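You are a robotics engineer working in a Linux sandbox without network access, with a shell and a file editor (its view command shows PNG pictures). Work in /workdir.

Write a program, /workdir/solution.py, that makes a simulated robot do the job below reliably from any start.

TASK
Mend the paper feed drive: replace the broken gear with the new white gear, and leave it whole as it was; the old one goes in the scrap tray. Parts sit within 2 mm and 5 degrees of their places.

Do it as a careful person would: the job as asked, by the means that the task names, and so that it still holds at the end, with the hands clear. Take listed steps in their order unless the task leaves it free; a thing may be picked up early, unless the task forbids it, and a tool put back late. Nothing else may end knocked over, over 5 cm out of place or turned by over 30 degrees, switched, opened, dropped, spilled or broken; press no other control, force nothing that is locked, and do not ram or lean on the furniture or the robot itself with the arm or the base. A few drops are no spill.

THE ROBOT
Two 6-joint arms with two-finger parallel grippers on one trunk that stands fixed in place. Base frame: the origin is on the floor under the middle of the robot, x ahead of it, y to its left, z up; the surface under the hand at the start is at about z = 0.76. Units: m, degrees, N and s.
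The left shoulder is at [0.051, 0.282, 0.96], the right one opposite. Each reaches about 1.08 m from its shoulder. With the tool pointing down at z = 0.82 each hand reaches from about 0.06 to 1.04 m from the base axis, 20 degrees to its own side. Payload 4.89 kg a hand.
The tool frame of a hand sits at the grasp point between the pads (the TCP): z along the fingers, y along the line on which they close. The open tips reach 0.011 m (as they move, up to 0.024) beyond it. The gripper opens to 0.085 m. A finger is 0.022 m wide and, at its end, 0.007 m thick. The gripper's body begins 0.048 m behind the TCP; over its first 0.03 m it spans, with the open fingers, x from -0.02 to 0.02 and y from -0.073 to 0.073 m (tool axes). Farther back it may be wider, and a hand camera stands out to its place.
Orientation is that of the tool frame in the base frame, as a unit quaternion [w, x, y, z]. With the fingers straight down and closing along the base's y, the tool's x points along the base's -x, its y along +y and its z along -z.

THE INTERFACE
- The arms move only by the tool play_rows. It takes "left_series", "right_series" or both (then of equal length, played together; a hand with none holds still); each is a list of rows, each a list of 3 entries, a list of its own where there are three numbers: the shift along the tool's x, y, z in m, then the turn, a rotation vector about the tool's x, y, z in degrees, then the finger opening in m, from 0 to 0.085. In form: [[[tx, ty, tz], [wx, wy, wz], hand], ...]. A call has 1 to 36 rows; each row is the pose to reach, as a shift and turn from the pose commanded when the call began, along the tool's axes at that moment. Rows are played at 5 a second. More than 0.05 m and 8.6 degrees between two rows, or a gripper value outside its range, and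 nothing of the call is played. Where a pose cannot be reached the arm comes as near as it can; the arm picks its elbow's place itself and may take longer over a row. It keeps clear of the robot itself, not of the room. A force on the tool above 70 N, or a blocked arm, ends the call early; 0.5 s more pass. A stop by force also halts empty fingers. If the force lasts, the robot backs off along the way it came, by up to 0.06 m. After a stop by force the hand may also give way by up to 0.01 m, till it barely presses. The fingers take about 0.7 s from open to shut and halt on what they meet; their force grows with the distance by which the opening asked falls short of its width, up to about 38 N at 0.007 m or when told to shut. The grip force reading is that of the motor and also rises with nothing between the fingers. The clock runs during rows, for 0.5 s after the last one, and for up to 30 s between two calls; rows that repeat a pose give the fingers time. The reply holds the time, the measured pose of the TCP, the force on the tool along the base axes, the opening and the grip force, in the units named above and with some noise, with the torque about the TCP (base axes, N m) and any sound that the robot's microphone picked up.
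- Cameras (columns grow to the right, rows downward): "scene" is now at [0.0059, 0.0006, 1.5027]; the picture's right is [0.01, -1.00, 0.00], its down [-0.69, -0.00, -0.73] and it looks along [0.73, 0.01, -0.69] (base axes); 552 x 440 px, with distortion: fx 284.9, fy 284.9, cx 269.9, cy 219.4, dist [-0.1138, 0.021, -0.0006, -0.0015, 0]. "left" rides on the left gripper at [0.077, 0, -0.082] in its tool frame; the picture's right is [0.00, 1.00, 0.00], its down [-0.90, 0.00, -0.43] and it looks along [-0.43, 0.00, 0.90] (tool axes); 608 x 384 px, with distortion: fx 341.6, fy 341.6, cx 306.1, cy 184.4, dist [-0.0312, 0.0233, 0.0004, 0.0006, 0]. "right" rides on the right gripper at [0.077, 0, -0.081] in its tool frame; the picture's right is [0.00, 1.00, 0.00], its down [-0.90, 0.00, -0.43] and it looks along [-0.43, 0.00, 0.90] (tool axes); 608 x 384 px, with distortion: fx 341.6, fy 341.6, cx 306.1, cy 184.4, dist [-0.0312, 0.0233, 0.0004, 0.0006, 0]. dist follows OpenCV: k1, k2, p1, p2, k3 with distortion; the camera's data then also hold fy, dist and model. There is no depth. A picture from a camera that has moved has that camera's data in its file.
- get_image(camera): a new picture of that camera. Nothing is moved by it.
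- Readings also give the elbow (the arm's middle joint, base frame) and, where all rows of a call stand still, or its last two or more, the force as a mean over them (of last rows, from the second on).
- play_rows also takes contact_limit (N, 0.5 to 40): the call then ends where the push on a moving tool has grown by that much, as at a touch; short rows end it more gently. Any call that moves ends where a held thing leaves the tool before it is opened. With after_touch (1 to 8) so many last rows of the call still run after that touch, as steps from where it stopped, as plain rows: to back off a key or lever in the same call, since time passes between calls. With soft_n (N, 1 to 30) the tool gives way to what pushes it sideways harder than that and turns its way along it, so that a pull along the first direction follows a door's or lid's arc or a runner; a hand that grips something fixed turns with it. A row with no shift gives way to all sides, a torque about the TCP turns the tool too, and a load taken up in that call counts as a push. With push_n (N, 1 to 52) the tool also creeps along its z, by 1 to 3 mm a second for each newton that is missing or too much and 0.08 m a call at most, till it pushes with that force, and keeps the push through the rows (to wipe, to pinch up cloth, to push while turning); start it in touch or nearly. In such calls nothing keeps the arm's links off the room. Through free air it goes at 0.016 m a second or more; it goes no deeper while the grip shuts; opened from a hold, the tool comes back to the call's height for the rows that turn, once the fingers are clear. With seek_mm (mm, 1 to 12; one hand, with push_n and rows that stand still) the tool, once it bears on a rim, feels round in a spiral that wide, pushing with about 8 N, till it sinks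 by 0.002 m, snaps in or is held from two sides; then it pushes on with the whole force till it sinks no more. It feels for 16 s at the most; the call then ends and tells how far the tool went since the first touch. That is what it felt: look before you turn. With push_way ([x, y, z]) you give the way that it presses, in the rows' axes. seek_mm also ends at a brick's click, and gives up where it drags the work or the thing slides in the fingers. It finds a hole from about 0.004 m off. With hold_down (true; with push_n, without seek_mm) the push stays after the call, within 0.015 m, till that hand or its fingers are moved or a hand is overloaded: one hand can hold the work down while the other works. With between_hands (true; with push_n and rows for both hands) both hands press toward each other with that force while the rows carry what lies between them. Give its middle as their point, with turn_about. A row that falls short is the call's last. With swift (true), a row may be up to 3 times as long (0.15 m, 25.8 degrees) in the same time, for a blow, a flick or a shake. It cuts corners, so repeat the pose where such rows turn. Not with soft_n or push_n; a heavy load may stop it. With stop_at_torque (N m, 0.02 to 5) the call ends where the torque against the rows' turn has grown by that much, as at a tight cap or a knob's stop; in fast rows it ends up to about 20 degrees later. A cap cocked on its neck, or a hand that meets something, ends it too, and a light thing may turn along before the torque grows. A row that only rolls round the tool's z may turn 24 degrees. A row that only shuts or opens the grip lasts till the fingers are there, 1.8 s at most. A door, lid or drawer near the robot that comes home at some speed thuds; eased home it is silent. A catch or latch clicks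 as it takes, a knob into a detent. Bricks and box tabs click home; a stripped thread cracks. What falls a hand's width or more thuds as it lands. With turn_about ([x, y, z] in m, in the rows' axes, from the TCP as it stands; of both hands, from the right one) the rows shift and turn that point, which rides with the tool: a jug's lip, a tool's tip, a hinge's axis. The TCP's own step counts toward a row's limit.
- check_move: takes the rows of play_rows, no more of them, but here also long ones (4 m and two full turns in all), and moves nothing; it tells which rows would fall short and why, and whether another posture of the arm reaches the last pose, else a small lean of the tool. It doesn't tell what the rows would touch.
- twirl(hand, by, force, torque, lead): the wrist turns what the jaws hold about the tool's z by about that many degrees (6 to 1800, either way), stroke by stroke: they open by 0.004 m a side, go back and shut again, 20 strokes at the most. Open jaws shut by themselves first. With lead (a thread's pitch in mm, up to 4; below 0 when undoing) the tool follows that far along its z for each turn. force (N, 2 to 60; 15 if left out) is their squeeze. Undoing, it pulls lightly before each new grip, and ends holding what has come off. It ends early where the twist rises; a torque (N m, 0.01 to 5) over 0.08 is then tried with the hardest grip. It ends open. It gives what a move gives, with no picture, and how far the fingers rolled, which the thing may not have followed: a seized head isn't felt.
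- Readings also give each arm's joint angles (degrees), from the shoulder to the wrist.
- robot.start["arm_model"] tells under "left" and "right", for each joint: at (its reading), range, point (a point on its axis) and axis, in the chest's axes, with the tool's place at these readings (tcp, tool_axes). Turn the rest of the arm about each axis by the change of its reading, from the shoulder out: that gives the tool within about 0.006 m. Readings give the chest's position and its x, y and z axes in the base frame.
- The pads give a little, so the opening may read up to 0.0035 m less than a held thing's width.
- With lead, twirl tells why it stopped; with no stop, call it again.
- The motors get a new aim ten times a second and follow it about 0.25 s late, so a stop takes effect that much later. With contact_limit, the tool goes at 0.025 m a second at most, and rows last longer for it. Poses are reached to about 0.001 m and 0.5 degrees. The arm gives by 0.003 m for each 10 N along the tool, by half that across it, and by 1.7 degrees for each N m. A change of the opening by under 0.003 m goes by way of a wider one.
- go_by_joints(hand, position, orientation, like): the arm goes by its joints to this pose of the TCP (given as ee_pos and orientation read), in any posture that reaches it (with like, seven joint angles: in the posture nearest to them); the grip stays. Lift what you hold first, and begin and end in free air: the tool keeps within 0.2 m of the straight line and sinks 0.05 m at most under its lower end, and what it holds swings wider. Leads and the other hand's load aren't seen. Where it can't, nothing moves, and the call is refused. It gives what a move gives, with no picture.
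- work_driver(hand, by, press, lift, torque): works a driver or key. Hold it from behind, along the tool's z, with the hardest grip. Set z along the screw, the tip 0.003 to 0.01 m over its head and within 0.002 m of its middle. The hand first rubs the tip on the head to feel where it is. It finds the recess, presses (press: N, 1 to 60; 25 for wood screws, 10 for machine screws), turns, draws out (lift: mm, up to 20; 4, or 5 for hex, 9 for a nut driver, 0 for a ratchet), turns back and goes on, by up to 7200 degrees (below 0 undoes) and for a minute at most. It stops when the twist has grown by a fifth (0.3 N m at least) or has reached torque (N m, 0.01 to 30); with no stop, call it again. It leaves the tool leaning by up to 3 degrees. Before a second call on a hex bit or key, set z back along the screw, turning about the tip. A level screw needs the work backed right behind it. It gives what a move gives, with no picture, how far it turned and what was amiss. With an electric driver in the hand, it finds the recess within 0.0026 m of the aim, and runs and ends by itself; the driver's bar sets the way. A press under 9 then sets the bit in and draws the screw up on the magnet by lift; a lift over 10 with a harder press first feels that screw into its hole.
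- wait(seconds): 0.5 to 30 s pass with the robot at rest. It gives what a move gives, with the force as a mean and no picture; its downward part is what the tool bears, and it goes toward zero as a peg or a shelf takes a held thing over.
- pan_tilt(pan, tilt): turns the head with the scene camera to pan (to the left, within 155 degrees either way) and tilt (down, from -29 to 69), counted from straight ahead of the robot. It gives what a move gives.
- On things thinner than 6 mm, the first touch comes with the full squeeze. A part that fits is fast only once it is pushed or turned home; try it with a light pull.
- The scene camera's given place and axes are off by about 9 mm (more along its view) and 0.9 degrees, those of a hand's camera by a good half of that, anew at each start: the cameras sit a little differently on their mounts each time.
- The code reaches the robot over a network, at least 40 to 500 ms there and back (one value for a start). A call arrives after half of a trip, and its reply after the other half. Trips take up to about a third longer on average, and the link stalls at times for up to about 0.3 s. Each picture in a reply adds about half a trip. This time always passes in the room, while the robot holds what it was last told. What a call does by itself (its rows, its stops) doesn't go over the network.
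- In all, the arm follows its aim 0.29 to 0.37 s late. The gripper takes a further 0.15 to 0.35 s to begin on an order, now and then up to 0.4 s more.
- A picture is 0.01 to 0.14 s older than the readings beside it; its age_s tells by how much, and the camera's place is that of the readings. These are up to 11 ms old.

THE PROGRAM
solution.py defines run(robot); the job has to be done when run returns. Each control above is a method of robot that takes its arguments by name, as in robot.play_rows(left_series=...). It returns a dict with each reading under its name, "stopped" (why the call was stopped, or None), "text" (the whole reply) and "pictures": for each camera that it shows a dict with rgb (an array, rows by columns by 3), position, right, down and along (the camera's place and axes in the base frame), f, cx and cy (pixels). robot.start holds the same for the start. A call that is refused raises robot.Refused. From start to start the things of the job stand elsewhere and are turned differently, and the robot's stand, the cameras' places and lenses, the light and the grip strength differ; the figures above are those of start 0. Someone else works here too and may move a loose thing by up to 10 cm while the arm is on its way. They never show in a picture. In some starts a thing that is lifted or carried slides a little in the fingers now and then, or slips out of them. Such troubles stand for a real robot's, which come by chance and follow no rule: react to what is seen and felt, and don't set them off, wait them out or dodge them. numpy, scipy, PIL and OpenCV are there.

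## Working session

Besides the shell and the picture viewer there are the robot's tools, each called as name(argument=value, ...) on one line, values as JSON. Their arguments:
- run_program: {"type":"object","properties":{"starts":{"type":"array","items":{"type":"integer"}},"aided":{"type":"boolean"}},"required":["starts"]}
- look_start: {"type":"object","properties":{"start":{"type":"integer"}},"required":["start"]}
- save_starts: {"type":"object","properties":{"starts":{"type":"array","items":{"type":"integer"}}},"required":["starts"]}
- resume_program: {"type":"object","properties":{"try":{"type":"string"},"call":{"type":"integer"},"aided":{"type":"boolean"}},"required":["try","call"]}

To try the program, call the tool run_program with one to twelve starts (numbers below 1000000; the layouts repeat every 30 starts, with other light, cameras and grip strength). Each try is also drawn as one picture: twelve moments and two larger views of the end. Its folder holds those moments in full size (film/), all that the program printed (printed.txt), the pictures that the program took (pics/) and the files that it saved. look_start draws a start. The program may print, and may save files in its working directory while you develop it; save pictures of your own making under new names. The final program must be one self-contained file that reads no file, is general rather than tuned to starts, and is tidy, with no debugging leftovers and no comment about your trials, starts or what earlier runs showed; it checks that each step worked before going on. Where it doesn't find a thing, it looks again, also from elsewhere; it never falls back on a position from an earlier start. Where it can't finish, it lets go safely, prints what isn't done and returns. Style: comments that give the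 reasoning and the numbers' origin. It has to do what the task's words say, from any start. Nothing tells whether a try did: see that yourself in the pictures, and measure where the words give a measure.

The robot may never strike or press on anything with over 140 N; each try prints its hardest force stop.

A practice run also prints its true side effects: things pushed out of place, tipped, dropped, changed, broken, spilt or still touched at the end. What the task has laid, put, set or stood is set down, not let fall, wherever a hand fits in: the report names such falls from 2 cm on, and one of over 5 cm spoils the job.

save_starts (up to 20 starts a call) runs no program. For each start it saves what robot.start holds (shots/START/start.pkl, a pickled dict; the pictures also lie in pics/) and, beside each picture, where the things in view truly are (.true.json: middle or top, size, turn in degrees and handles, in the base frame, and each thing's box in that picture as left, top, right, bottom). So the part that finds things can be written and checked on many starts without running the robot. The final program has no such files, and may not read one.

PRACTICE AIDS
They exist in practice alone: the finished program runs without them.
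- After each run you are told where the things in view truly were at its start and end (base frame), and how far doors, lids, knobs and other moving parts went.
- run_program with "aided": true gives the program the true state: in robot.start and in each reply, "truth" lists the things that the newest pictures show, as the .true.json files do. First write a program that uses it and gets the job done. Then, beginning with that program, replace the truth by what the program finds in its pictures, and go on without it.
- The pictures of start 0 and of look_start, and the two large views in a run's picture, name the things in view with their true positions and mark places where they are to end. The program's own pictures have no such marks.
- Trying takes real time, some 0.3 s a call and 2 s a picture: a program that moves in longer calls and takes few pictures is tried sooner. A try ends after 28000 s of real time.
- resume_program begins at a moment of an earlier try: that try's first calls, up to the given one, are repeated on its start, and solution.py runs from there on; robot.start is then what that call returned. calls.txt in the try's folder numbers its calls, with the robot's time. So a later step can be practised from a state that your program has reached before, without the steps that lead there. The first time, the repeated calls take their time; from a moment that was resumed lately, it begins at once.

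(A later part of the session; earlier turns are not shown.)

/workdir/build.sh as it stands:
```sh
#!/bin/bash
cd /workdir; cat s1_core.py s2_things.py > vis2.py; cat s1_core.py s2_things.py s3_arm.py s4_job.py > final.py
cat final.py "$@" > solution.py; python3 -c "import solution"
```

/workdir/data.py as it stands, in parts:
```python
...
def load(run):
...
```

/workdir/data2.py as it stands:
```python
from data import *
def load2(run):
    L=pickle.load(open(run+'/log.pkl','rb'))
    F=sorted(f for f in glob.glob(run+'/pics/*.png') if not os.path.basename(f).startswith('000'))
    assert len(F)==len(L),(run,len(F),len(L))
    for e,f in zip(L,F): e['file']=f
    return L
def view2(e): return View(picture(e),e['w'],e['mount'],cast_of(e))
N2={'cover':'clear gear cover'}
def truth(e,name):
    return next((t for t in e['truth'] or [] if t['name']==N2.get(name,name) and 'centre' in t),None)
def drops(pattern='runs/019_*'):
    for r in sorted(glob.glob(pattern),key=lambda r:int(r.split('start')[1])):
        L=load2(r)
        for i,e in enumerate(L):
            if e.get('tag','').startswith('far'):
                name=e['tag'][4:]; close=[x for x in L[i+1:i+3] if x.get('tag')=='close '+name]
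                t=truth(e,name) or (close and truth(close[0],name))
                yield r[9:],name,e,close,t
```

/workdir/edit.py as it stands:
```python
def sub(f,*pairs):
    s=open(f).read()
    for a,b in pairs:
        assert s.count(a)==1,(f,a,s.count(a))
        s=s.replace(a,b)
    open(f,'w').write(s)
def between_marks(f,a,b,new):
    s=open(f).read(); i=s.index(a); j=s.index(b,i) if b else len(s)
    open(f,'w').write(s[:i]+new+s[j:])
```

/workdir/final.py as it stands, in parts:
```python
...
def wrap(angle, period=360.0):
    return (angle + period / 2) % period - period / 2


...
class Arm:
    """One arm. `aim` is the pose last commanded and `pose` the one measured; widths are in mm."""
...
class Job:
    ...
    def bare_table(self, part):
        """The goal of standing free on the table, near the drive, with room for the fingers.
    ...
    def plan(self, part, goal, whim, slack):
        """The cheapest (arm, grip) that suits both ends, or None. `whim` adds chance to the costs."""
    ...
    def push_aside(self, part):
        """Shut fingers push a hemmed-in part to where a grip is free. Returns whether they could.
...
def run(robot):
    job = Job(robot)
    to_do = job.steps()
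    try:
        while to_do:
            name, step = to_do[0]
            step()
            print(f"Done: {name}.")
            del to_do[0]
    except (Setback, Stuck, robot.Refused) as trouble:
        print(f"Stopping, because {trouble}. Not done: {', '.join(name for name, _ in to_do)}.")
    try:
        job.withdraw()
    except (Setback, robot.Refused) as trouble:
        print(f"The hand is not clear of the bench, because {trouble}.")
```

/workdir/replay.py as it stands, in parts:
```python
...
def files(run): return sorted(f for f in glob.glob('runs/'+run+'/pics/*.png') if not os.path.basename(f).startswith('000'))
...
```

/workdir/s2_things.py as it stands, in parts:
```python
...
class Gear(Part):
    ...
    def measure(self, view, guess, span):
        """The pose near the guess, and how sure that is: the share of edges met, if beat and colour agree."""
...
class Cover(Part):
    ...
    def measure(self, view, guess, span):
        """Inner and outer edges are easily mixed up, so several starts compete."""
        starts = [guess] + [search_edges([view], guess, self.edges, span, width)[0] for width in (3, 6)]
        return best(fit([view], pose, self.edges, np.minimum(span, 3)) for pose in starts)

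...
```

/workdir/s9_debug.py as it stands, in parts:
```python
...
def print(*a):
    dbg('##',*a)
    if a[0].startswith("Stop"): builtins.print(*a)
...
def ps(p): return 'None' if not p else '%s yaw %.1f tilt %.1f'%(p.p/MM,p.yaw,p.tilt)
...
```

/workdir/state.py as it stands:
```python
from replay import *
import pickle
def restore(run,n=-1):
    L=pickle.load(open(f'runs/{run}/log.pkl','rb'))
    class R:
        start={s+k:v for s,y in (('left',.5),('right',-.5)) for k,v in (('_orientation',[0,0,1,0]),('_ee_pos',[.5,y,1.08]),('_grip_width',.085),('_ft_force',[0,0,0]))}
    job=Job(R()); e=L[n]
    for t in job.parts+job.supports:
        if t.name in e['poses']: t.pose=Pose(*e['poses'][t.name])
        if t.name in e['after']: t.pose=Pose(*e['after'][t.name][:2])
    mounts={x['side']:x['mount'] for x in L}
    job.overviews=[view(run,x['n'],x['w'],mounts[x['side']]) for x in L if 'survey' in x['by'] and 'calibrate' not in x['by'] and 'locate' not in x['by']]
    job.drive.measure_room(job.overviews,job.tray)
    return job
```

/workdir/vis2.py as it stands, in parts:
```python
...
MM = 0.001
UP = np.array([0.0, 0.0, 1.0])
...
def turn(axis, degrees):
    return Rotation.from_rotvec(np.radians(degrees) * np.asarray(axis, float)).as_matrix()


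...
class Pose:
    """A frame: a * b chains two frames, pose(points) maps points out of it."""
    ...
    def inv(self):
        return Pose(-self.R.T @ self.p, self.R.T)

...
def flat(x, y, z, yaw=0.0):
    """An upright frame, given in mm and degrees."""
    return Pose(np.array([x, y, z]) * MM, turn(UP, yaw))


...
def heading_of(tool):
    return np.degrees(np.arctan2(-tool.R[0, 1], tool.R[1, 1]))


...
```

```bash
cd /workdir; grep -n "glimpses\|identify\|SILH\|##" runs/056_start220/debug.txt | cut -c1-230 | head -60
```

```text
4:## Done: state.
8:  pic 4 glimpses white gear [[741.0, 17.0, 795.0], [761.0, -43.0, 795.0], [849.0, 9.0, 795.0], [705.0, -51.0, 795.0], [813.0, 41.0, 795.0], [741.0, 93.0, 795.0]] [0.824, 0.044, 0.772] 0.1s
14:  pic 9 SILH white gear [745.8 -20.9 839.6] yaw -87.0 tilt 158.6 0.10 err [-81.0 -67.8  57.3] true tilt 143 yaw 232.0
15:  pic 9 identify white gear [745.8 -20.9 839.6] yaw -87.0 tilt 158.6 share 0.10 step [ -35.7  -16.1   79.5   23.5 -160.1  -18.7] err [-81.0 -67.8  57.3] true tilt 143 yaw 232.0 6.5s
22:  pic 14 SILH white gear [761.4 -84.4 766.6] yaw 8.1 tilt 101.0 0.17 err [ -63.8 -117.7   -7.5] true tilt 143 yaw 232.0
23:  pic 14 identify white gear [761.4 -84.4 766.6] yaw 8.1 tilt 101.0 share 0.17 step [-92.6 -48.0   6.5 -91.8  54.0 -53.0] err [ -63.8 -117.7   -7.5] true tilt 143 yaw 232.0 5.5s
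27:  pic 17 SILH white gear [882.8 -37.3 805.7] yaw 19.4 tilt 129.1 0.09 err [ 57.0 -73.0  26.8] true tilt 143 yaw 232.0
28:  pic 17 identify white gear [882.8 -37.3 805.7] yaw 19.4 tilt 129.1 share 0.09 step [ -14.5 -152.3   45.3 -121.5   57.5  -38.6] err [ 57.0 -73.0  26.8] true tilt 143 yaw 232.0 3.7s
34:  pic 22 SILH white gear [718.2 -83.6 767.2] yaw -6.3 tilt 94.8 0.18 err [-104.7 -116.7   -5.7] true tilt 143 yaw 232.0
35:  pic 22 identify white gear [718.2 -83.6 767.2] yaw -6.3 tilt 94.8 share 0.18 step [-103.5   -6.2    7.3  -73.3   68.5  -55.6] err [-104.7 -116.7   -5.7] true tilt 143 yaw 232.0 5.3s
42:  pic 27 SILH white gear [786.1  82.4 804.8] yaw -151.8 tilt 121.3 0.11 err [-47.2  36.8  27.1] true tilt 143 yaw 232.0
43:  pic 27 identify white gear [786.1  82.4 804.8] yaw -151.8 tilt 121.3 share 0.11 step [  74.7  -26.9   44.7  -58.3 -112.6  -43.2] err [-47.2  36.8  27.1] true tilt 143 yaw 232.0 5.2s
50:  pic 32 SILH white gear [759.9 104.3 810.7] yaw 32.3 tilt 77.8 0.19 err [-71.5  68.1  41.1] true tilt 143 yaw 232.0
51:  pic 32 identify white gear [759.9 104.3 810.7] yaw 32.3 tilt 77.8 share 0.19 step [ 88.7   4.2  50.7 -82.1  -9.2 -61.9] err [-71.5  68.1  41.1] true tilt 143 yaw 232.0 5.7s
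55:  pic 33 glimpses white gear [[766.0, 37.0, 795.0], [810.0, 57.0, 795.0], [726.0, 77.0, 795.0], [738.0, 17.0, 795.0], [758.0, 73.0, 795.0], [850.0, 25.0, 795.0]] [0.824, 0.044, 0.772] 0.1s
61:  pic 38 SILH white gear [744.1  62.6 825.6] yaw 0.2 tilt 14.9 0.09 err [-80.1  21.4  64.2] true tilt 143 yaw 232.0
62:  pic 38 identify white gear [744.1  62.6 825.6] yaw 0.2 tilt 14.9 share 0.09 step [ 44.3   8.1  65.5 -13.5   8.5 -73.9] err [-80.1  21.4  64.2] true tilt 143 yaw 232.0 5.2s
69:  pic 43 SILH white gear [785.3  98.7 758.4] yaw -16.3 tilt 78.1 0.16 err [-49.4  53.9 -11.4] true tilt 143 yaw 232.0
70:  pic 43 identify white gear [785.3  98.7 758.4] yaw -16.3 tilt 78.1 share 0.16 step [ 90.1 -21.6  -1.8 -44.8 -69.8 -61.9] err [-49.4  53.9 -11.4] true tilt 143 yaw 232.0 6.0s
77:  pic 48 SILH white gear [720.9 110.9 766.0] yaw -52.5 tilt 117.5 0.21 err [-108.7   58.9  -11.1] true tilt 143 yaw 232.0
78:  pic 48 identify white gear [720.9 110.9 766.0] yaw -52.5 tilt 117.5 share 0.21 step [  84.5   43.7    6.0   38.3 -117.0  -45.3] err [-108.7   58.9  -11.1] true tilt 143 yaw 232.0 5.8s
85:  pic 53 SILH white gear [777.4 -19.8 812.9] yaw -91.4 tilt 104.0 0.09 err [-56.3 -68.4  38.2] true tilt 143 yaw 232.0
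86:  pic 53 identify white gear [777.4 -19.8 812.9] yaw -91.4 tilt 104.0 share 0.09 step [ -26.1  -46.1   52.8  -22.1 -107.3  -51.9] err [-56.3 -68.4  38.2] true tilt 143 yaw 232.0 6.0s
93:  pic 58 SILH white gear [759.3 107.5 767.3] yaw 84.5 tilt 129.9 0.14 err [-58.4  57.9 -11.7] true tilt 143 yaw 232.0
94:  pic 58 identify white gear [759.3 107.5 767.3] yaw 84.5 tilt 129.9 share 0.14 step [ 91.6   5.8   7.3 132.8  26.7 -38.2] err [-58.4  57.9 -11.7] true tilt 143 yaw 232.0 6.1s
98:  pic 61 SILH white gear [828.9  55.1 834.1] yaw -97.4 tilt 156.8 0.16 err [ 1.6  8.4 52.0] true tilt 143 yaw 232.0
99:  pic 61 identify white gear [828.9  55.1 834.1] yaw -97.4 tilt 156.8 share 0.16 step [  60.0  -75.6   73.9    8.2 -160.1  -20.1] err [ 1.6  8.4 52.0] true tilt 143 yaw 232.0 3.8s
103:  pic 62 glimpses white gear [[758.0, 81.0, 795.0], [710.0, 29.0, 795.0], [718.0, 85.0, 795.0], [814.0, 41.0, 795.0], [738.0, 17.0, 795.0], [714.0, -55.0, 795.0]] [0.824, 0.044, 0.772] 0.0s
109:  pic 67 SILH white gear [719.6 116.7 772.5] yaw -14.3 tilt 127.2 0.14 err [-105.8   64.0   -6.1] true tilt 143 yaw 232.0
110:  pic 67 identify white gear [719.6 116.7 772.5] yaw -14.3 tilt 127.2 share 0.14 step [ 89.8  46.5  12.6  92.1 -95.5 -40.0] err [-105.8   64.0   -6.1] true tilt 143 yaw 232.0 6.4s
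117:  pic 72 SILH white gear [744.2  67.9 815.2] yaw -0.2 tilt 7.5 0.09 err [-78.8  24.9  54.1] true tilt 143 yaw 232.0
118:  pic 72 identify white gear [744.2  67.9 815.2] yaw -0.2 tilt 7.5 share 0.09 step [ 49.4   9.5  55.2  -0.8   8.1 -74.2] err [-78.8  24.9  54.1] true tilt 143 yaw 232.0 6.3s
125:  pic 77 SILH white gear [716.0 123.9 771.2] yaw 24.7 tilt 114.6 0.17 err [-105.0   70.3   -5.4] true tilt 143 yaw 232.0
126:  pic 77 identify white gear [716.0 123.9 771.2] yaw 24.7 tilt 114.6 share 0.17 step [ 95.7  51.8  11.3 113.2 -40.8 -46.8] err [-105.0   70.3   -5.4] true tilt 143 yaw 232.0 5.8s
133:  pic 82 SILH white gear [784.7  79.3 808.3] yaw -174.9 tilt 127.4 0.10 err [-48.0  35.0  29.7] true tilt 143 yaw 232.0
134:  pic 82 identify white gear [784.7  79.3 808.3] yaw -174.9 tilt 127.4 share 0.10 step [  71.3  -26.4   48.2  -76.6 -108.4  -39.8] err [-48.0  35.0  29.7] true tilt 143 yaw 232.0 6.1s
141:  pic 87 SILH white gear [777.0 -23.6 817.7] yaw -166.7 tilt 125.5 0.09 err [-56.0 -68.3  39.3] true tilt 143 yaw 232.0
142:  pic 87 identify white gear [777.0 -23.6 817.7] yaw -166.7 tilt 125.5 share 0.09 step [ -29.8  -46.7   57.6  -69.8 -110.7  -40.9] err [-56.0 -68.3  39.3] true tilt 143 yaw 232.0 5.9s
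149:  pic 92 SILH white gear [721.2 -61.3 802.6] yaw 20.3 tilt 78.9 0.21 err [ -98.1 -115.0   32.7] true tilt 143 yaw 232.0
150:  pic 92 identify white gear [721.2 -61.3 802.6] yaw 20.3 tilt 78.9 share 0.21 step [-81.2  -3.2  42.7  82.3 -16.8 -61.7] err [ -98.1 -115.0   32.7] true tilt 143 yaw 232.0 5.6s
154:  pic 93 glimpses white gear [[764.0, -35.0, 795.0], [824.0, -27.0, 795.0]] [0.824, 0.044, 0.772] 0.1s
160:  pic 98 SILH white gear [766.0 -70.0 784.1] yaw 52.9 tilt 144.7 0.17 err [ -61.1 -108.5    3.1] true tilt 143 yaw 232.0
161:  pic 98 identify white gear [766.0 -70.0 784.1] yaw 52.9 tilt 144.7 share 0.17 step [ -77.5  -48.6   24.0 -147.5   21.9  -28.6] err [ -61.1 -108.5    3.1] true tilt 143 yaw 232.0 5.8s
168:  pic 103 SILH white gear [791.3 -62.8 794.5] yaw 100.5 tilt 102.9 0.11 err [ -42.7 -103.1   20.0] true tilt 143 yaw 232.0
169:  pic 103 identify white gear [791.3 -62.8 794.5] yaw 100.5 tilt 102.9 share 0.11 step [-63.8 -71.1  34.3 -91.6 -58.0 -52.3] err [ -42.7 -103.1   20.0] true tilt 143 yaw 232.0 5.2s
173:  pic 104 glimpses white gear [[812.0, 47.0, 795.0], [740.0, 15.0, 795.0], [736.0, 99.0, 795.0], [760.0, 39.0, 795.0], [736.0, -53.0, 795.0], [764.0, 71.0, 795.0]] [0.824, 0.044, 0.772] 0.1s
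180:  pic 109 SILH white gear [785.1  90.7 778.5] yaw 167.9 tilt 104.7 0.12 err [-49.6  47.1   3.7] true tilt 143 yaw 232.0
181:  pic 109 identify white gear [785.1  90.7 778.5] yaw 167.9 tilt 104.7 share 0.12 step [ 82.4 -23.6  18.4 -70.3 -84.9 -51.5] err [-49.6  47.1   3.7] true tilt 143 yaw 232.0 5.6s
188:  pic 114 SILH white gear [737.6 -27.7 826.3] yaw -5.9 tilt 60.5 0.08 err [-84.4 -62.3  59.7] true tilt 143 yaw 232.0
189:  pic 114 identify white gear [737.6 -27.7 826.3] yaw -5.9 tilt 60.5 share 0.08 step [-44.4 -10.0  66.3 -42.4  48.8 -66.8] err [-84.4 -62.3  59.7] true tilt 143 yaw 232.0 6.1s
196:  pic 119 SILH white gear [766.0  99.2 759.5] yaw -11.9 tilt 69.0 0.18 err [-54.7  65.0  -8.6] true tilt 143 yaw 232.0
197:  pic 119 identify white gear [766.0  99.2 759.5] yaw -11.9 tilt 69.0 share 0.18 step [ 85.4  -2.9  -0.6 -41.0  61.1 -64.5] err [-54.7  65.0  -8.6] true tilt 143 yaw 232.0 6.2s
204:  pic 124 SILH white gear [742.0  66.9 822.8] yaw -0.8 tilt 19.0 0.09 err [-81.1  26.4  61.2] true tilt 143 yaw 232.0
205:  pic 124 identify white gear [742.0  66.9 822.8] yaw -0.8 tilt 19.0 share 0.09 step [ 47.9  11.4  62.8 -12.3  16.3 -73.6] err [-81.1  26.4  61.2] true tilt 143 yaw 232.0 5.9s
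212:  pic 129 SILH white gear [762.4 -77.8 780.0] yaw 15.7 tilt 126.2 0.19 err [ -63.1 -113.0    1.5] true tilt 143 yaw 232.0
213:  pic 129 identify white gear [762.4 -77.8 780.0] yaw 15.7 tilt 126.2 share 0.19 step [ -86.0  -47.3   19.9 -116.9   60.4  -40.2] err [ -63.1 -113.0    1.5] true tilt 143 yaw 232.0 5.6s
220:  pic 134 SILH white gear [770.6  96.0 758.6] yaw 23.4 tilt 69.2 0.20 err [-60.1  59.9  -9.5] true tilt 143 yaw 232.0
221:  pic 134 identify white gear [770.6  96.0 758.6] yaw 23.4 tilt 69.2 share 0.20 step [ 83.6  -8.1  -1.5 -73.5  -3.5 -64.6] err [-60.1  59.9  -9.5] true tilt 143 yaw 232.0 5.1s
225:  pic 135 glimpses white gear [[762.0, 86.0, 795.0], [738.0, 18.0, 795.0], [754.0, -62.0, 795.0], [850.0, 2.0, 795.0], [842.0, 74.0, 795.0], [766.0, 6.0, 795.0]] [0.824, 0.044, 0.772] 0.1s
231:  pic 140 SILH white gear [765.6  98.2 761.7] yaw 17.8 tilt 79.5 0.20 err [-62.4  64.2  -8.3] true tilt 143 yaw 232.0
```

```bash
cd /workdir; cat show.py; python3 show.py 056_start220 23 24 25 26 27; ls pics | head
```

```text
from data import *
import sys,json
run=sys.argv[1]; F=sorted(f for f in glob.glob('runs/'+run+'/pics/*.png') if not os.path.basename(f).startswith('000'))
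sel=[int(a) for a in sys.argv[2:]]; ims=[]
for n in sel:
    f=F[n-1]; j=json.load(open(f[:-4]+'.json')); print(n,os.path.basename(f),np.array(j['position'])*1000,j['along'])
    ims.append(label(upright(cv2.imread(f)[...,::-1]),str(n)))
sheet(ims,'pics/z1.png',3 if len(ims)>4 else 2)
23 147_right.png [ 744.8 -108.1  991.3] [-0.247, 0.3546, -0.9018]
24 151_left.png [ 853.1  -15.5 1031.7] [-0.2462, 0.3545, -0.902]
25 153_left.png [ 769.   -11.7 1048.3] [0.2768, 0.3313, -0.902]
26 155_left.png [744.6  40.5 986.4] [0.4285, 0.0036, -0.9035]
27 157_left.png [ 789.8  106.  1053.6] [0.1495, -0.4049, -0.9021]
a.png
b.png
m1.png
m2.png
z1.png
z2.png
z20.png
z26.png
z3.png
```

View /workdir/pics/z1.png

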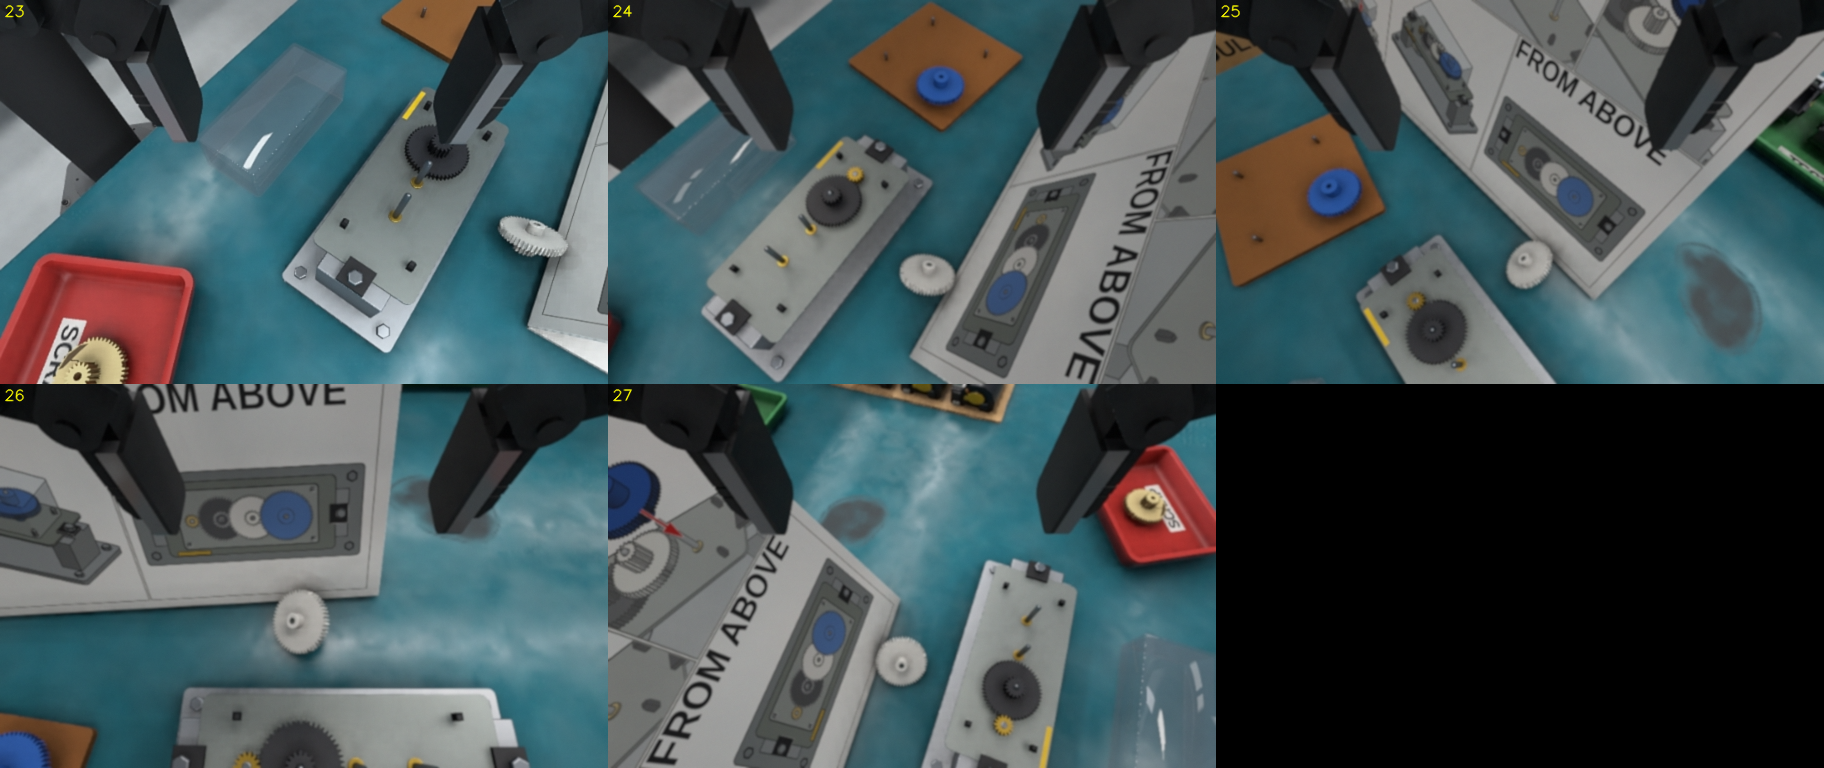

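```bash
cd /workdir; cp old/s2_pre24.py s2_things.py; ./build.sh; cat > t_220.py <<'EOF'
from state import *
import data2,time
job=restore('055_start220'); part=job.part=job.white; part.lost=False
L=data2.load2('runs/056_start220'); V=[data2.view2(e) for e in L[22:27]]
c=np.array([0.824,0.044,0.772])
# true pose: try every direction of the tilt, keep the best by the teeth
res=[]
for yaw in range(0,360,20):
    g=Pose(c,turn(UP,yaw)@turn((1,0,0),143))*flat(0,0,-11)
    res.append((np.mean([part.measure(v,g,(2,2,2,8,8,0))[1] for v in V]),yaw,g))
res.sort(key=lambda r:-r[0]); print([(round(r[0],2),r[1]) for r in res[:4]])
part.pose=res[0][2]; print([round(part.measure(v,part.pose,(2,2,2,8,8,0))[1],2) for v in V])
print(job.drive.pose.inv()(part.pose.p)/MM, job.drive.room)
for slack in (0,2): print(slack, job.plan(part,job.bare_table(part),0,slack))
Job.use=lambda s,a:print('use',a.side); Job.travel=lambda s,g,o:print('travel',ps(g),heading_of(g)); Arm.move=lambda s,*g,**k:print('move',[ps(x) for x in g])
print(job.push_aside(part))
EOF
python3 t_220.py
```

```text
Traceback (most recent call last):
  File "/workdir/t_220.py", line 4, in <module>
    L=data2.load2('runs/056_start220'); V=[data2.view2(e) for e in L[22:27]]
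  File "/workdir/data2.py", line 5, in load2
    assert len(F)==len(L),(run,len(F),len(L))
           ^^^^^^^^^^^^^^
AssertionError: ('runs/056_start220', 222, 221)
```

```bash
cd /workdir; ls runs/056_start220/pics | head -8; python3 - <<'EOF'
s=open('t_220.py').read()
s=s.replace("L=data2.load2('runs/056_start220'); V=[data2.view2(e) for e in L[22:27]]","""L=pickle.load(open('runs/056_start220/log.pkl','rb'))
for e,f in zip(L,files('056_start220')[1:]): e['file']=f
V=[data2.view2(e) for e in L[22:27]]""")
open('t_220.py','w').write(s)
EOF
python3 t_220.py
```

```text
094_right.json
094_right.png
096_right.json
096_right.png
099_right.json
099_right.png
101_right.json
101_right.png
[(np.float64(0.14), 20), (np.float64(0.14), 0), (np.float64(0.0), 40), (np.float64(0.0), 60)]
[np.float64(0.0), np.float64(0.0), np.float64(0.71), np.float64(0.0), np.float64(0.0)]
[ 80.80  30.89 -21.20] [250 210  60  60  60  60  60  60 290 290 290 290  90  90  90  80  70  70  70  60  60  60  60  60  60]
0 None
2 None
False
```

```bash
cd /workdir; cat > p25.py <<'EOF'
from edit import *
sub('s4_job.py',('''    except (Setback, Stuck, robot.Refused) as trouble:
        print(f"Stopping, because {trouble}. Not done: {', '.join(name for name, _ in to_do)}.")''',
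'''    except Exception as trouble:  # whatever it is, the load must still be set down and the hand cleared
        print(f"Stopping: {trouble}. Not done: {', '.join(name for name, _ in to_do)}.")'''),
('''print(f"The hand is not clear of the bench, because {trouble}.")''','''print(f"The hand is not clear of the bench: {trouble}.")'''))
EOF
python3 p25.py; ./build.sh; cmp final.py solution.py && echo clean; wc -l solution.py; awk 'length>120' solution.py | wc -l; grep -n "open(\|pickle\|truth\|dbg\|import " solution.py; python3 -m pyflakes solution.py 2>&1 | head; tail -22 solution.py; cp solution.py old/clean_057.py
```

```text
clean
1520 solution.py
0
11:from collections import namedtuple
12:from dataclasses import dataclass
13:from functools import partial
14:from itertools import product
16:import cv2
17:import numpy as np
18:from scipy.spatial.transform import Rotation
python3.13: No module named pyflakes
        except (Setback, Stuck):
            if self.arm.load:
                self.arm.move(self.arm.aim.raised((TABLE_Z - part.pose.p[2]) / MM - 12), step=3, contact_limit=4)
                self.let_go()
        self.park()


def run(robot):
    job = Job(robot)
    to_do = job.steps()
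    try:
        while to_do:
            name, step = to_do[0]
            step()
            print(f"Done: {name}.")
            del to_do[0]
    except Exception as trouble:  # whatever it is, the load must still be set down and the hand cleared
        print(f"Stopping: {trouble}. Not done: {', '.join(name for name, _ in to_do)}.")
    try:
        job.withdraw()
    except (Setback, robot.Refused) as trouble:
        print(f"The hand is not clear of the bench: {trouble}.")
```

run_program(starts=[2000,2001,2002,2003,2004,2005,2006,2007,2008,2009])

```text
start 2000: the program ran to its end; ended at 257 s after 115 calls; force stops 0; side effects: none; picture: runs/057_start2000/film.png
truly, at the start (base frame, m): black gear middle [0.74, 0.093, 0.81], turned -90.0 degrees; white gear middle [0.636, 0.294, 0.777], turned -73.0 degrees; blue gear middle [0.74, 0.038, 0.816], turned -90.0 degrees; clear gear cover middle [0.74, 0.07, 0.82], turned -90.0 degrees; broken gear middle [0.74, 0.066, 0.814], turned -90.0 degrees; scrap tray top [0.725, -0.165, 0.764], turned -86.0 degrees; scrap tray middle [0.725, -0.165, 0.772], turned -86.0 degrees; printer module middle [0.858, -0.269, 0.779], turned 88.0 degrees; small module board middle [0.877, -0.269, 0.786], turned 88.0 degrees; printer module middle [0.859, -0.349, 0.779], turned 88.0 degrees; small module board middle [0.878, -0.35, 0.786], turned 88.0 degrees; gear peg board middle [0.661, 0.341, 0.768], turned -73.0 degrees; printer module middle [0.926, -0.27, 0.779], turned 89.0 degrees; small module board middle [0.945, -0.271, 0.786], turned 89.0 degrees; printer module middle [0.925, -0.35, 0.779], turned 90.0 degrees; small module board middle [0.945, -0.35, 0.786], turned 90.0 degrees
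truly, at the end (base frame, m): black gear middle [0.74, 0.093, 0.81], turned -90.0 degrees; white gear middle [0.74, 0.066, 0.814], turned -75.0 degrees; blue gear middle [0.74, 0.037, 0.816], turned -90.0 degrees; clear gear cover middle [0.74, 0.07, 0.82], turned -90.0 degrees; broken gear middle [0.725, -0.164, 0.775], turned -86.0 degrees; scrap tray top [0.725, -0.165, 0.764], turned -86.0 degrees; gear peg board middle [0.66, 0.341, 0.768], turned -73.0 degrees
Done: find the things.
Done: take the cover off.
Done: take the blue gear off.
Done: scrap the broken gear.
Done: fit the white gear.
Done: refit the blue gear.
Done: refit the cover.
Done: check the scrap tray.

start 2001: the program ran to its end; ended at 228 s after 110 calls; force stops 0; side effects: none; picture: runs/057_start2001/film.png
truly, at the start (base frame, m): black gear middle [0.74, -0.007, 0.81], turned -90.0 degrees; white gear middle [0.649, 0.192, 0.777], turned -79.0 degrees; blue gear middle [0.74, -0.062, 0.816], turned -90.0 degrees; clear gear cover middle [0.74, -0.03, 0.82], turned -90.0 degrees; broken gear middle [0.74, -0.034, 0.814], turned -90.0 degrees; scrap tray top [0.665, -0.252, 0.764], turned -61.0 degrees; gear peg board middle [0.679, 0.236, 0.768], turned -79.0 degrees; scrap tray middle [0.665, -0.252, 0.772], turned -61.0 degrees
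truly, at the end (base frame, m): black gear middle [0.74, -0.007, 0.81], turned -90.0 degrees; white gear middle [0.74, -0.033, 0.814], turned -76.0 degrees; blue gear middle [0.74, -0.062, 0.816], turned -90.0 degrees; clear gear cover middle [0.74, -0.03, 0.82], turned -90.0 degrees; broken gear middle [0.665, -0.252, 0.775], turned -90.0 degrees; scrap tray top [0.665, -0.252, 0.764], turned -61.0 degrees; scrap tray middle [0.665, -0.252, 0.772], turned -61.0 degrees; gear peg board middle [0.679, 0.236, 0.768], turned -79.0 degrees
Done: find the things.
Done: take the cover off.
Done: take the blue gear off.
Done: scrap the broken gear.
Done: fit the white gear.
Done: refit the blue gear.
Done: refit the cover.
Done: check the scrap tray.

start 2002: the program ran to its end; ended at 266 s after 112 calls; force stops 0; side effects: none; picture: runs/057_start2002/film.png
truly, at the start (base frame, m): black gear middle [0.79, -0.007, 0.81], turned -90.0 degrees; white gear middle [0.674, 0.129, 0.777], turned -96.0 degrees; blue gear middle [0.79, -0.062, 0.816], turned -90.0 degrees; clear gear cover middle [0.79, -0.03, 0.82], turned -90.0 degrees; broken gear middle [0.79, -0.034, 0.814], turned -90.0 degrees; scrap tray top [0.726, -0.234, 0.764], turned -61.0 degrees; gear peg board middle [0.716, 0.163, 0.768], turned -96.0 degrees; scrap tray middle [0.726, -0.234, 0.772], turned -61.0 degrees
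truly, at the end (base frame, m): black gear middle [0.79, -0.007, 0.81], turned -90.0 degrees; white gear middle [0.79, -0.033, 0.814], turned -92.0 degrees; blue gear middle [0.79, -0.062, 0.816], turned -91.0 degrees; clear gear cover middle [0.79, -0.03, 0.82], turned -90.0 degrees; broken gear middle [0.726, -0.233, 0.775], turned -91.0 degrees; scrap tray top [0.726, -0.234, 0.764], turned -61.0 degrees
Done: find the things.
Done: take the cover off.
Done: take the blue gear off.
Done: scrap the broken gear.
Done: fit the white gear.
Done: refit the blue gear.
Done: refit the cover.
Done: check the scrap tray.

start 2003: the program ran to its end; ended at 224 s after 112 calls; force stops 0; side effects: none; picture: runs/057_start2003/film.png
truly, at the start (base frame, m): black gear middle [0.89, -0.057, 0.81], turned -90.0 degrees; white gear middle [0.758, 0.107, 0.777], turned -99.0 degrees; blue gear middle [0.89, -0.112, 0.816], turned -90.0 degrees; clear gear cover middle [0.89, -0.08, 0.82], turned -90.0 degrees; broken gear middle [0.89, -0.084, 0.814], turned -90.0 degrees; scrap tray top [0.878, -0.343, 0.764], turned -94.0 degrees; gear peg board middle [0.801, 0.138, 0.768], turned -99.0 degrees
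truly, at the end (base frame, m): black gear middle [0.89, -0.057, 0.81], turned -90.0 degrees; white gear middle [0.89, -0.083, 0.814], turned -105.0 degrees; blue gear middle [0.89, -0.112, 0.816], turned -90.0 degrees; clear gear cover middle [0.89, -0.08, 0.82], turned -90.0 degrees; broken gear middle [0.878, -0.341, 0.775], turned -94.0 degrees; scrap tray top [0.878, -0.343, 0.764], turned -94.0 degrees
Done: find the things.
Done: take the cover off.
Done: take the blue gear off.
Done: scrap the broken gear.
Done: fit the white gear.
Done: refit the blue gear.
Done: refit the cover.
Done: check the scrap tray.

start 2004: the program ran to its end; ended at 270 s after 110 calls; force stops 0; side effects: none; picture: runs/057_start2004/film.png
truly, at the start (base frame, m): black gear middle [0.79, -0.007, 0.81], turned -90.0 degrees; white gear middle [0.698, 0.126, 0.777], turned -51.0 degrees; blue gear middle [0.79, -0.062, 0.816], turned -90.0 degrees; clear gear cover middle [0.79, -0.03, 0.82], turned -90.0 degrees; broken gear middle [0.79, -0.034, 0.814], turned -90.0 degrees; scrap tray top [0.676, -0.235, 0.764], turned -104.0 degrees; scrap tray middle [0.676, -0.235, 0.772], turned -104.0 degrees; gear peg board middle [0.704, 0.18, 0.768], turned -51.0 degrees; printer module middle [0.908, -0.369, 0.779], turned 88.0 degrees; small module board middle [0.927, -0.369, 0.786], turned 88.0 degrees; printer module middle [0.909, -0.449, 0.779], turned 88.0 degrees; leaflet middle [0.949, 0.084, 0.893], turned -86.0 degrees; small module board middle [0.928, -0.45, 0.786], turned 88.0 degrees; printer module middle [0.976, -0.37, 0.779], turned 89.0 degrees; small module board middle [0.995, -0.371, 0.786], turned 89.0 degrees
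truly, at the end (base frame, m): black gear middle [0.79, -0.007, 0.81], turned -90.0 degrees; white gear middle [0.79, -0.034, 0.814], turned -45.0 degrees; blue gear middle [0.79, -0.063, 0.816], turned -91.0 degrees; clear gear cover middle [0.79, -0.03, 0.82], turned -90.0 degrees; broken gear middle [0.676, -0.235, 0.775], turned -89.0 degrees; scrap tray top [0.676, -0.235, 0.764], turned -104.0 degrees; scrap tray middle [0.676, -0.235, 0.772], turned -104.0 degrees
Done: find the things.
Done: take the cover off.
Done: take the blue gear off.
Done: scrap the broken gear.
Done: fit the white gear.
Done: refit the blue gear.
Done: refit the cover.
Done: check the scrap tray.

start 2005: the program ran to its end; ended at 227 s after 105 calls; force stops 0; side effects: none; picture: runs/057_start2005/film.png
truly, at the start (base frame, m): black gear middle [0.84, 0.093, 0.81], turned -90.0 degrees; white gear middle [0.726, 0.302, 0.777], turned -113.0 degrees; blue gear middle [0.84, 0.038, 0.816], turned -90.0 degrees; clear gear cover middle [0.84, 0.07, 0.82], turned -90.0 degrees; broken gear middle [0.84, 0.066, 0.814], turned -90.0 degrees; scrap tray top [0.736, 0.066, 0.767], turned -22.0 degrees; gear peg board middle [0.775, 0.323, 0.768], turned -113.0 degrees; scrap tray middle [0.736, 0.066, 0.775], turned -22.0 degrees
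truly, at the end (base frame, m): black gear middle [0.84, 0.093, 0.81], turned -90.0 degrees; white gear middle [0.84, 0.066, 0.814], turned -120.0 degrees; blue gear middle [0.84, 0.037, 0.816], turned -90.0 degrees; clear gear cover middle [0.84, 0.07, 0.82], turned -90.0 degrees; broken gear middle [0.735, 0.067, 0.778], turned -97.0 degrees; scrap tray top [0.736, 0.066, 0.767], turned -22.0 degrees
Done: find the things.
Done: take the cover off.
Done: take the blue gear off.
Done: scrap the broken gear.
Done: fit the white gear.
Done: refit the blue gear.
Done: refit the cover.
Done: check the scrap tray.

start 2006: the program ran to its end; ended at 257 s after 106 calls; force stops 0; side effects: none; picture: runs/057_start2006/film.png
truly, at the start (base frame, m): black gear middle [0.84, 0.043, 0.81], turned -90.0 degrees; white gear middle [0.768, 0.211, 0.777], turned -88.0 degrees; blue gear middle [0.84, -0.012, 0.816], turned -90.0 degrees; clear gear cover middle [0.84, 0.02, 0.82], turned -90.0 degrees; broken gear middle [0.84, 0.016, 0.814], turned -90.0 degrees; scrap tray top [0.769, -0.177, 0.764], turned -87.0 degrees; scrap tray middle [0.769, -0.177, 0.772], turned -87.0 degrees; gear peg board middle [0.805, 0.25, 0.768], turned -88.0 degrees
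truly, at the end (base frame, m): black gear middle [0.84, 0.043, 0.81], turned -90.0 degrees; white gear middle [0.84, 0.016, 0.814], turned -90.0 degrees; blue gear middle [0.84, -0.013, 0.816], turned -90.0 degrees; clear gear cover middle [0.84, 0.02, 0.82], turned -90.0 degrees; broken gear middle [0.77, -0.179, 0.775], turned -87.0 degrees; scrap tray top [0.769, -0.177, 0.764], turned -87.0 degrees
Done: find the things.
Done: take the cover off.
Done: take the blue gear off.
Done: scrap the broken gear.
Done: fit the white gear.
Done: refit the blue gear.
Done: refit the cover.
Done: check the scrap tray.

start 2007: the program ran to its end; ended at 226 s after 110 calls; force stops 0; side effects: none; picture: runs/057_start2007/film.png
truly, at the start (base frame, m): black gear middle [0.84, -0.057, 0.81], turned -90.0 degrees; white gear middle [0.707, 0.052, 0.777], turned -76.0 degrees; blue gear middle [0.84, -0.112, 0.816], turned -90.0 degrees; clear gear cover middle [0.84, -0.08, 0.82], turned -90.0 degrees; broken gear middle [0.84, -0.084, 0.814], turned -90.0 degrees; scrap tray top [0.781, -0.371, 0.764], turned -123.0 degrees; scrap tray middle [0.781, -0.371, 0.772], turned -123.0 degrees; gear peg board middle [0.734, 0.098, 0.768], turned -76.0 degrees
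truly, at the end (base frame, m): black gear middle [0.84, -0.057, 0.81], turned -90.0 degrees; white gear middle [0.84, -0.084, 0.814], turned -78.0 degrees; blue gear middle [0.84, -0.112, 0.816], turned -90.0 degrees; clear gear cover middle [0.84, -0.08, 0.82], turned -90.0 degrees; broken gear middle [0.78, -0.371, 0.775], turned -93.0 degrees; scrap tray top [0.781, -0.371, 0.764], turned -123.0 degrees; scrap tray middle [0.781, -0.371, 0.772], turned -123.0 degrees
Done: find the things.
Done: take the cover off.
Done: take the blue gear off.
Done: scrap the broken gear.
Done: fit the white gear.
Done: refit the blue gear.
Done: refit the cover.
Done: check the scrap tray.

start 2008: the program ran to its end; ended at 238 s after 118 calls; force stops 0; side effects: none; picture: runs/057_start2008/film.png
truly, at the start (base frame, m): black gear middle [0.79, -0.007, 0.81], turned -90.0 degrees; white gear middle [0.682, 0.181, 0.777], turned -104.0 degrees; blue gear middle [0.79, -0.062, 0.816], turned -90.0 degrees; clear gear cover middle [0.79, -0.03, 0.82], turned -90.0 degrees; broken gear middle [0.79, -0.034, 0.814], turned -90.0 degrees; scrap tray top [0.828, -0.217, 0.764], turned -68.0 degrees; gear peg board middle [0.728, 0.208, 0.768], turned -104.0 degrees
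truly, at the end (base frame, m): black gear middle [0.79, -0.007, 0.81], turned -90.0 degrees; white gear middle [0.79, -0.033, 0.814], turned -104.0 degrees; blue gear middle [0.79, -0.063, 0.816], turned -89.0 degrees; clear gear cover middle [0.79, -0.03, 0.82], turned -90.0 degrees; broken gear middle [0.827, -0.217, 0.775], turned -82.0 degrees; scrap tray top [0.828, -0.217, 0.764], turned -68.0 degrees
Done: find the things.
Done: take the cover off.
Done: take the blue gear off.
Done: scrap the broken gear.
Done: fit the white gear.
Done: refit the blue gear.
Done: refit the cover.
Done: check the scrap tray.

start 2009: the program ran to its end; ended at 219 s after 109 calls; force stops 0; side effects: none; picture: runs/057_start2009/film.png
truly, at the start (base frame, m): black gear middle [0.84, -0.007, 0.81], turned -90.0 degrees; white gear middle [0.727, 0.202, 0.777], turned -103.0 degrees; blue gear middle [0.84, -0.062, 0.816], turned -90.0 degrees; clear gear cover middle [0.84, -0.03, 0.82], turned -90.0 degrees; broken gear middle [0.84, -0.034, 0.814], turned -90.0 degrees; scrap tray top [0.769, -0.224, 0.764], turned -57.0 degrees; scrap tray middle [0.769, -0.224, 0.772], turned -57.0 degrees; gear peg board middle [0.773, 0.231, 0.768], turned -103.0 degrees; printer module middle [0.958, -0.369, 0.779], turned 88.0 degrees; small module board middle [0.977, -0.369, 0.786], turned 88.0 degrees; printer module middle [0.959, -0.449, 0.779], turned 88.0 degrees; small module board middle [0.978, -0.45, 0.786], turned 88.0 degrees
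truly, at the end (base frame, m): black gear middle [0.84, -0.007, 0.81], turned -90.0 degrees; white gear middle [0.84, -0.033, 0.814], turned -104.0 degrees; blue gear middle [0.84, -0.062, 0.816], turned -98.0 degrees; clear gear cover middle [0.84, -0.03, 0.82], turned -90.0 degrees; broken gear middle [0.769, -0.226, 0.775], turned -88.0 degrees; scrap tray top [0.769, -0.224, 0.764], turned -57.0 degrees
Done: find the things.
Done: take the cover off.
Done: take the blue gear off.
Done: scrap the broken gear.
Done: fit the white gear.
Done: refit the blue gear.
Done: refit the cover.
Done: check the scrap tray.
```

View /workdir/runs/057_start2009/film.png

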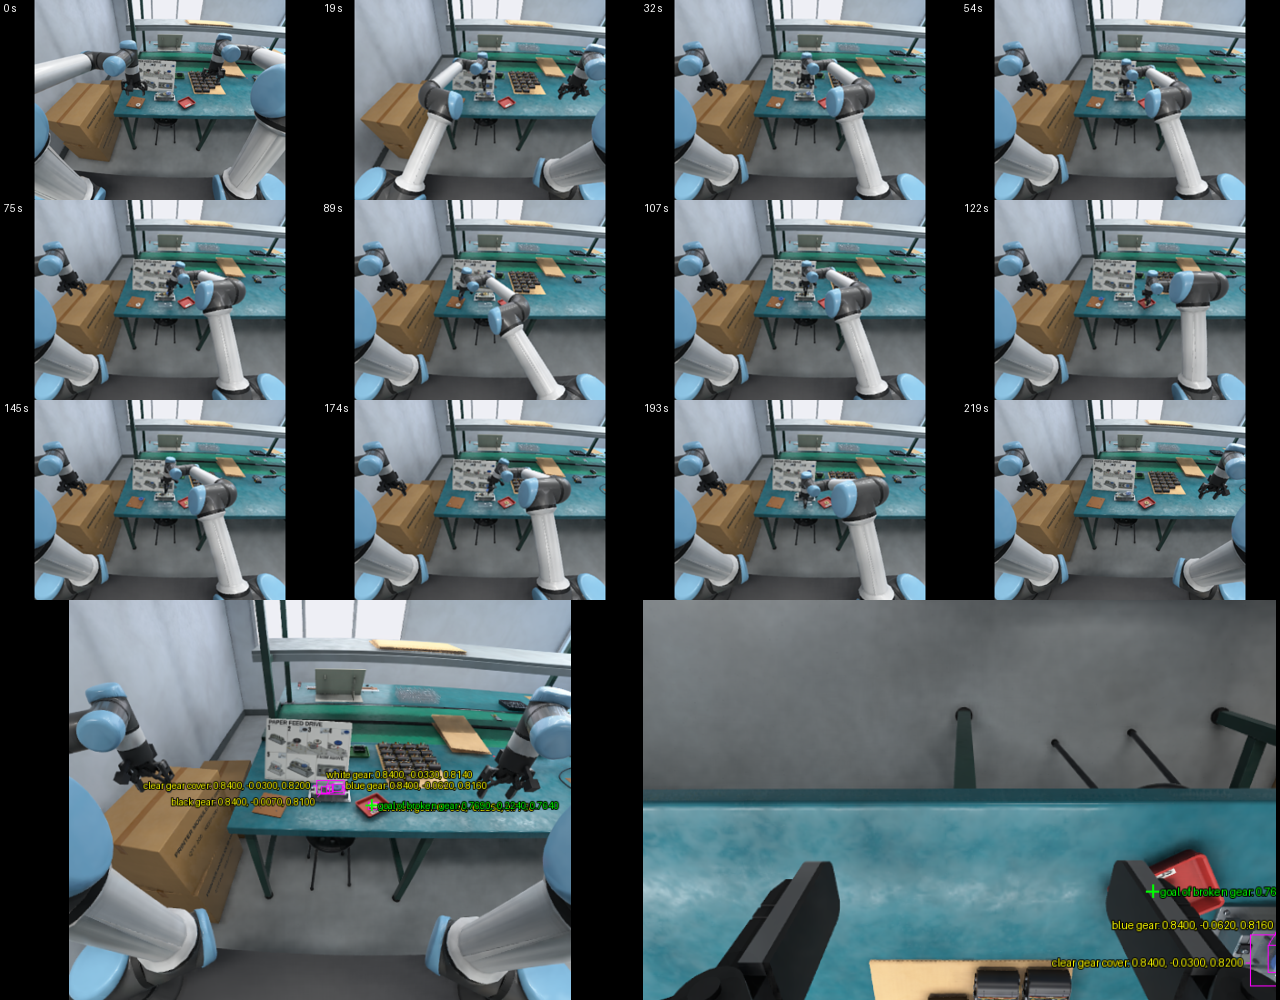

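```bash
cd /workdir; cat > t_yaw.py <<'EOF'
import glob,os,pickle,numpy as np
from final import *
rows=[]
for r in sorted(glob.glob('runs/0[2-4]*')):
    if not os.path.exists(r+'/log.pkl') or not os.path.exists(r+'/debug.txt'): continue
    txt=open(r+'/debug.txt').read()
    if 'DROP' in txt or 'identify' in txt or 'Done: refit the cover' not in txt: continue
    L=pickle.load(open(r+'/log.pkl','rb')); seq=[]
    for e in L:
        if 'blue gear' in e.get('after',{}):
            t=next((t for t in e['truth'] or [] if t['name']=='blue gear' and 'centre' in t),None)
            if t:
                b=Pose(*e['after']['blue gear'][:2]).yaw
                seq.append((e['by'][-2][:5] if e['by'][-1] in('sight',) else e['by'][-1][:5],round(wrap(t['yaw']+90)),round(wrap(t['yaw']+90-b),1)))
    if seq: rows.append((r[5:],seq))
print(len(rows))
ends=np.array([s[-1][1] for _,s in rows]); print(np.sort(ends))
for r,s in rows:
    if abs(s[-1][1])>3: print(r,s)
EOF
python3 t_yaw.py
```

```text
85
[-11  -8  -8  -8  -8  -7  -6  -6  -1  -1  -1  -1  -1  -1  -1  -1  -1  -1
  -1   0   0   0   0   0   0   0   0   0   0   0   0   0   0   0   0   0
   0   0   0   0   0   0   0   0   0   0   0   0   0   0   0   0   0   0
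   0   0   0   0   0   0   1   1   1   1   1   1   1   1   1   1   1   1
   1   1   1   1   1   1   1   2   3   8   8   8  11]
022_start36 [('take', 0, np.float64(-0.2)), ('check', -11, np.float64(-8.2)), ('put', -12, np.float64(-8.5)), ('take', -12, np.float64(-8.5)), ('check', -8, np.float64(-8.2)), ('put', -8, np.float64(-8.2))]
022_start42 [('take', 0, np.float64(0.3)), ('check', 2, np.float64(-0.2)), ('put', 2, np.float64(0.4)), ('take', 2, np.float64(0.4)), ('check', 8, np.float64(8.4)), ('put', 8, np.float64(8.3))]
028_start26 [('take', 0, np.float64(-0.0)), ('check', -7, np.float64(-8.1)), ('put', -8, np.float64(-9.1)), ('take', -8, np.float64(-9.1)), ('check', -8, np.float64(-8.3)), ('put', -8, np.float64(-8.3))]
031_start122 [('take', 0, np.float64(0.1)), ('check', -11, np.float64(-7.0)), ('put', -10, np.float64(-6.5)), ('take', -10, np.float64(-6.5)), ('check', -7, np.float64(-7.0)), ('put', -7, np.float64(-7.0))]
031_start125 [('take', 0, np.float64(0.6)), ('check', 6, np.float64(8.4)), ('put', 5, np.float64(8.0)), ('take', 5, np.float64(8.0)), ('check', 8, np.float64(8.8)), ('put', 8, np.float64(8.8))]
031_start128 [('take', 0, np.float64(0.3)), ('check', 5, np.float64(7.7)), ('put', 4, np.float64(7.8)), ('take', 4, np.float64(7.8)), ('check', 8, np.float64(8.3)), ('put', 8, np.float64(8.3))]
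031_start131 [('take', 0, np.float64(-0.0)), ('check', -4, np.float64(-0.5)), ('put', -4, np.float64(-0.6)), ('take', -4, np.float64(-0.6)), ('check', -8, np.float64(-7.9)), ('put', -8, np.float64(-8.0))]
039_start154 [('take', 0, np.float64(-0.1)), ('check', -15, np.float64(-0.0)), ('put', -26, np.float64(-10.7)), ('take', -26, np.float64(-10.7)), ('check', -11, np.float64(-11.3)), ('put', -11, np.float64(-11.1))]
039_start156 [('take', 0, np.float64(0.3)), ('check', -3, np.float64(-0.0)), ('put', -4, np.float64(0.1)), ('take', -4, np.float64(0.1)), ('check', -6, np.float64(-5.7)), ('put', -6, np.float64(-5.7))]
040_start159 [('take', 0, np.float64(-0.2)), ('check', -5, np.float64(-6.1)), ('put', -5, np.float64(-6.1)), ('take', -5, np.float64(-6.1)), ('check', -6, np.float64(-6.2)), ('put', -6, np.float64(-6.2))]
040_start162 [('take', 0, np.float64(-0.2)), ('check', -6, np.float64(-8.4)), ('put', -6, np.float64(-7.8)), ('take', -6, np.float64(-7.8)), ('check', -8, np.float64(-8.4)), ('put', -8, np.float64(-8.2))]
041_start150 [('check', 10, np.float64(10.6)), ('put', 11, np.float64(11.6)), ('take', 11, np.float64(11.6)), ('check', 10, np.float64(10.7)), ('put', 11, np.float64(11.2))]
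```

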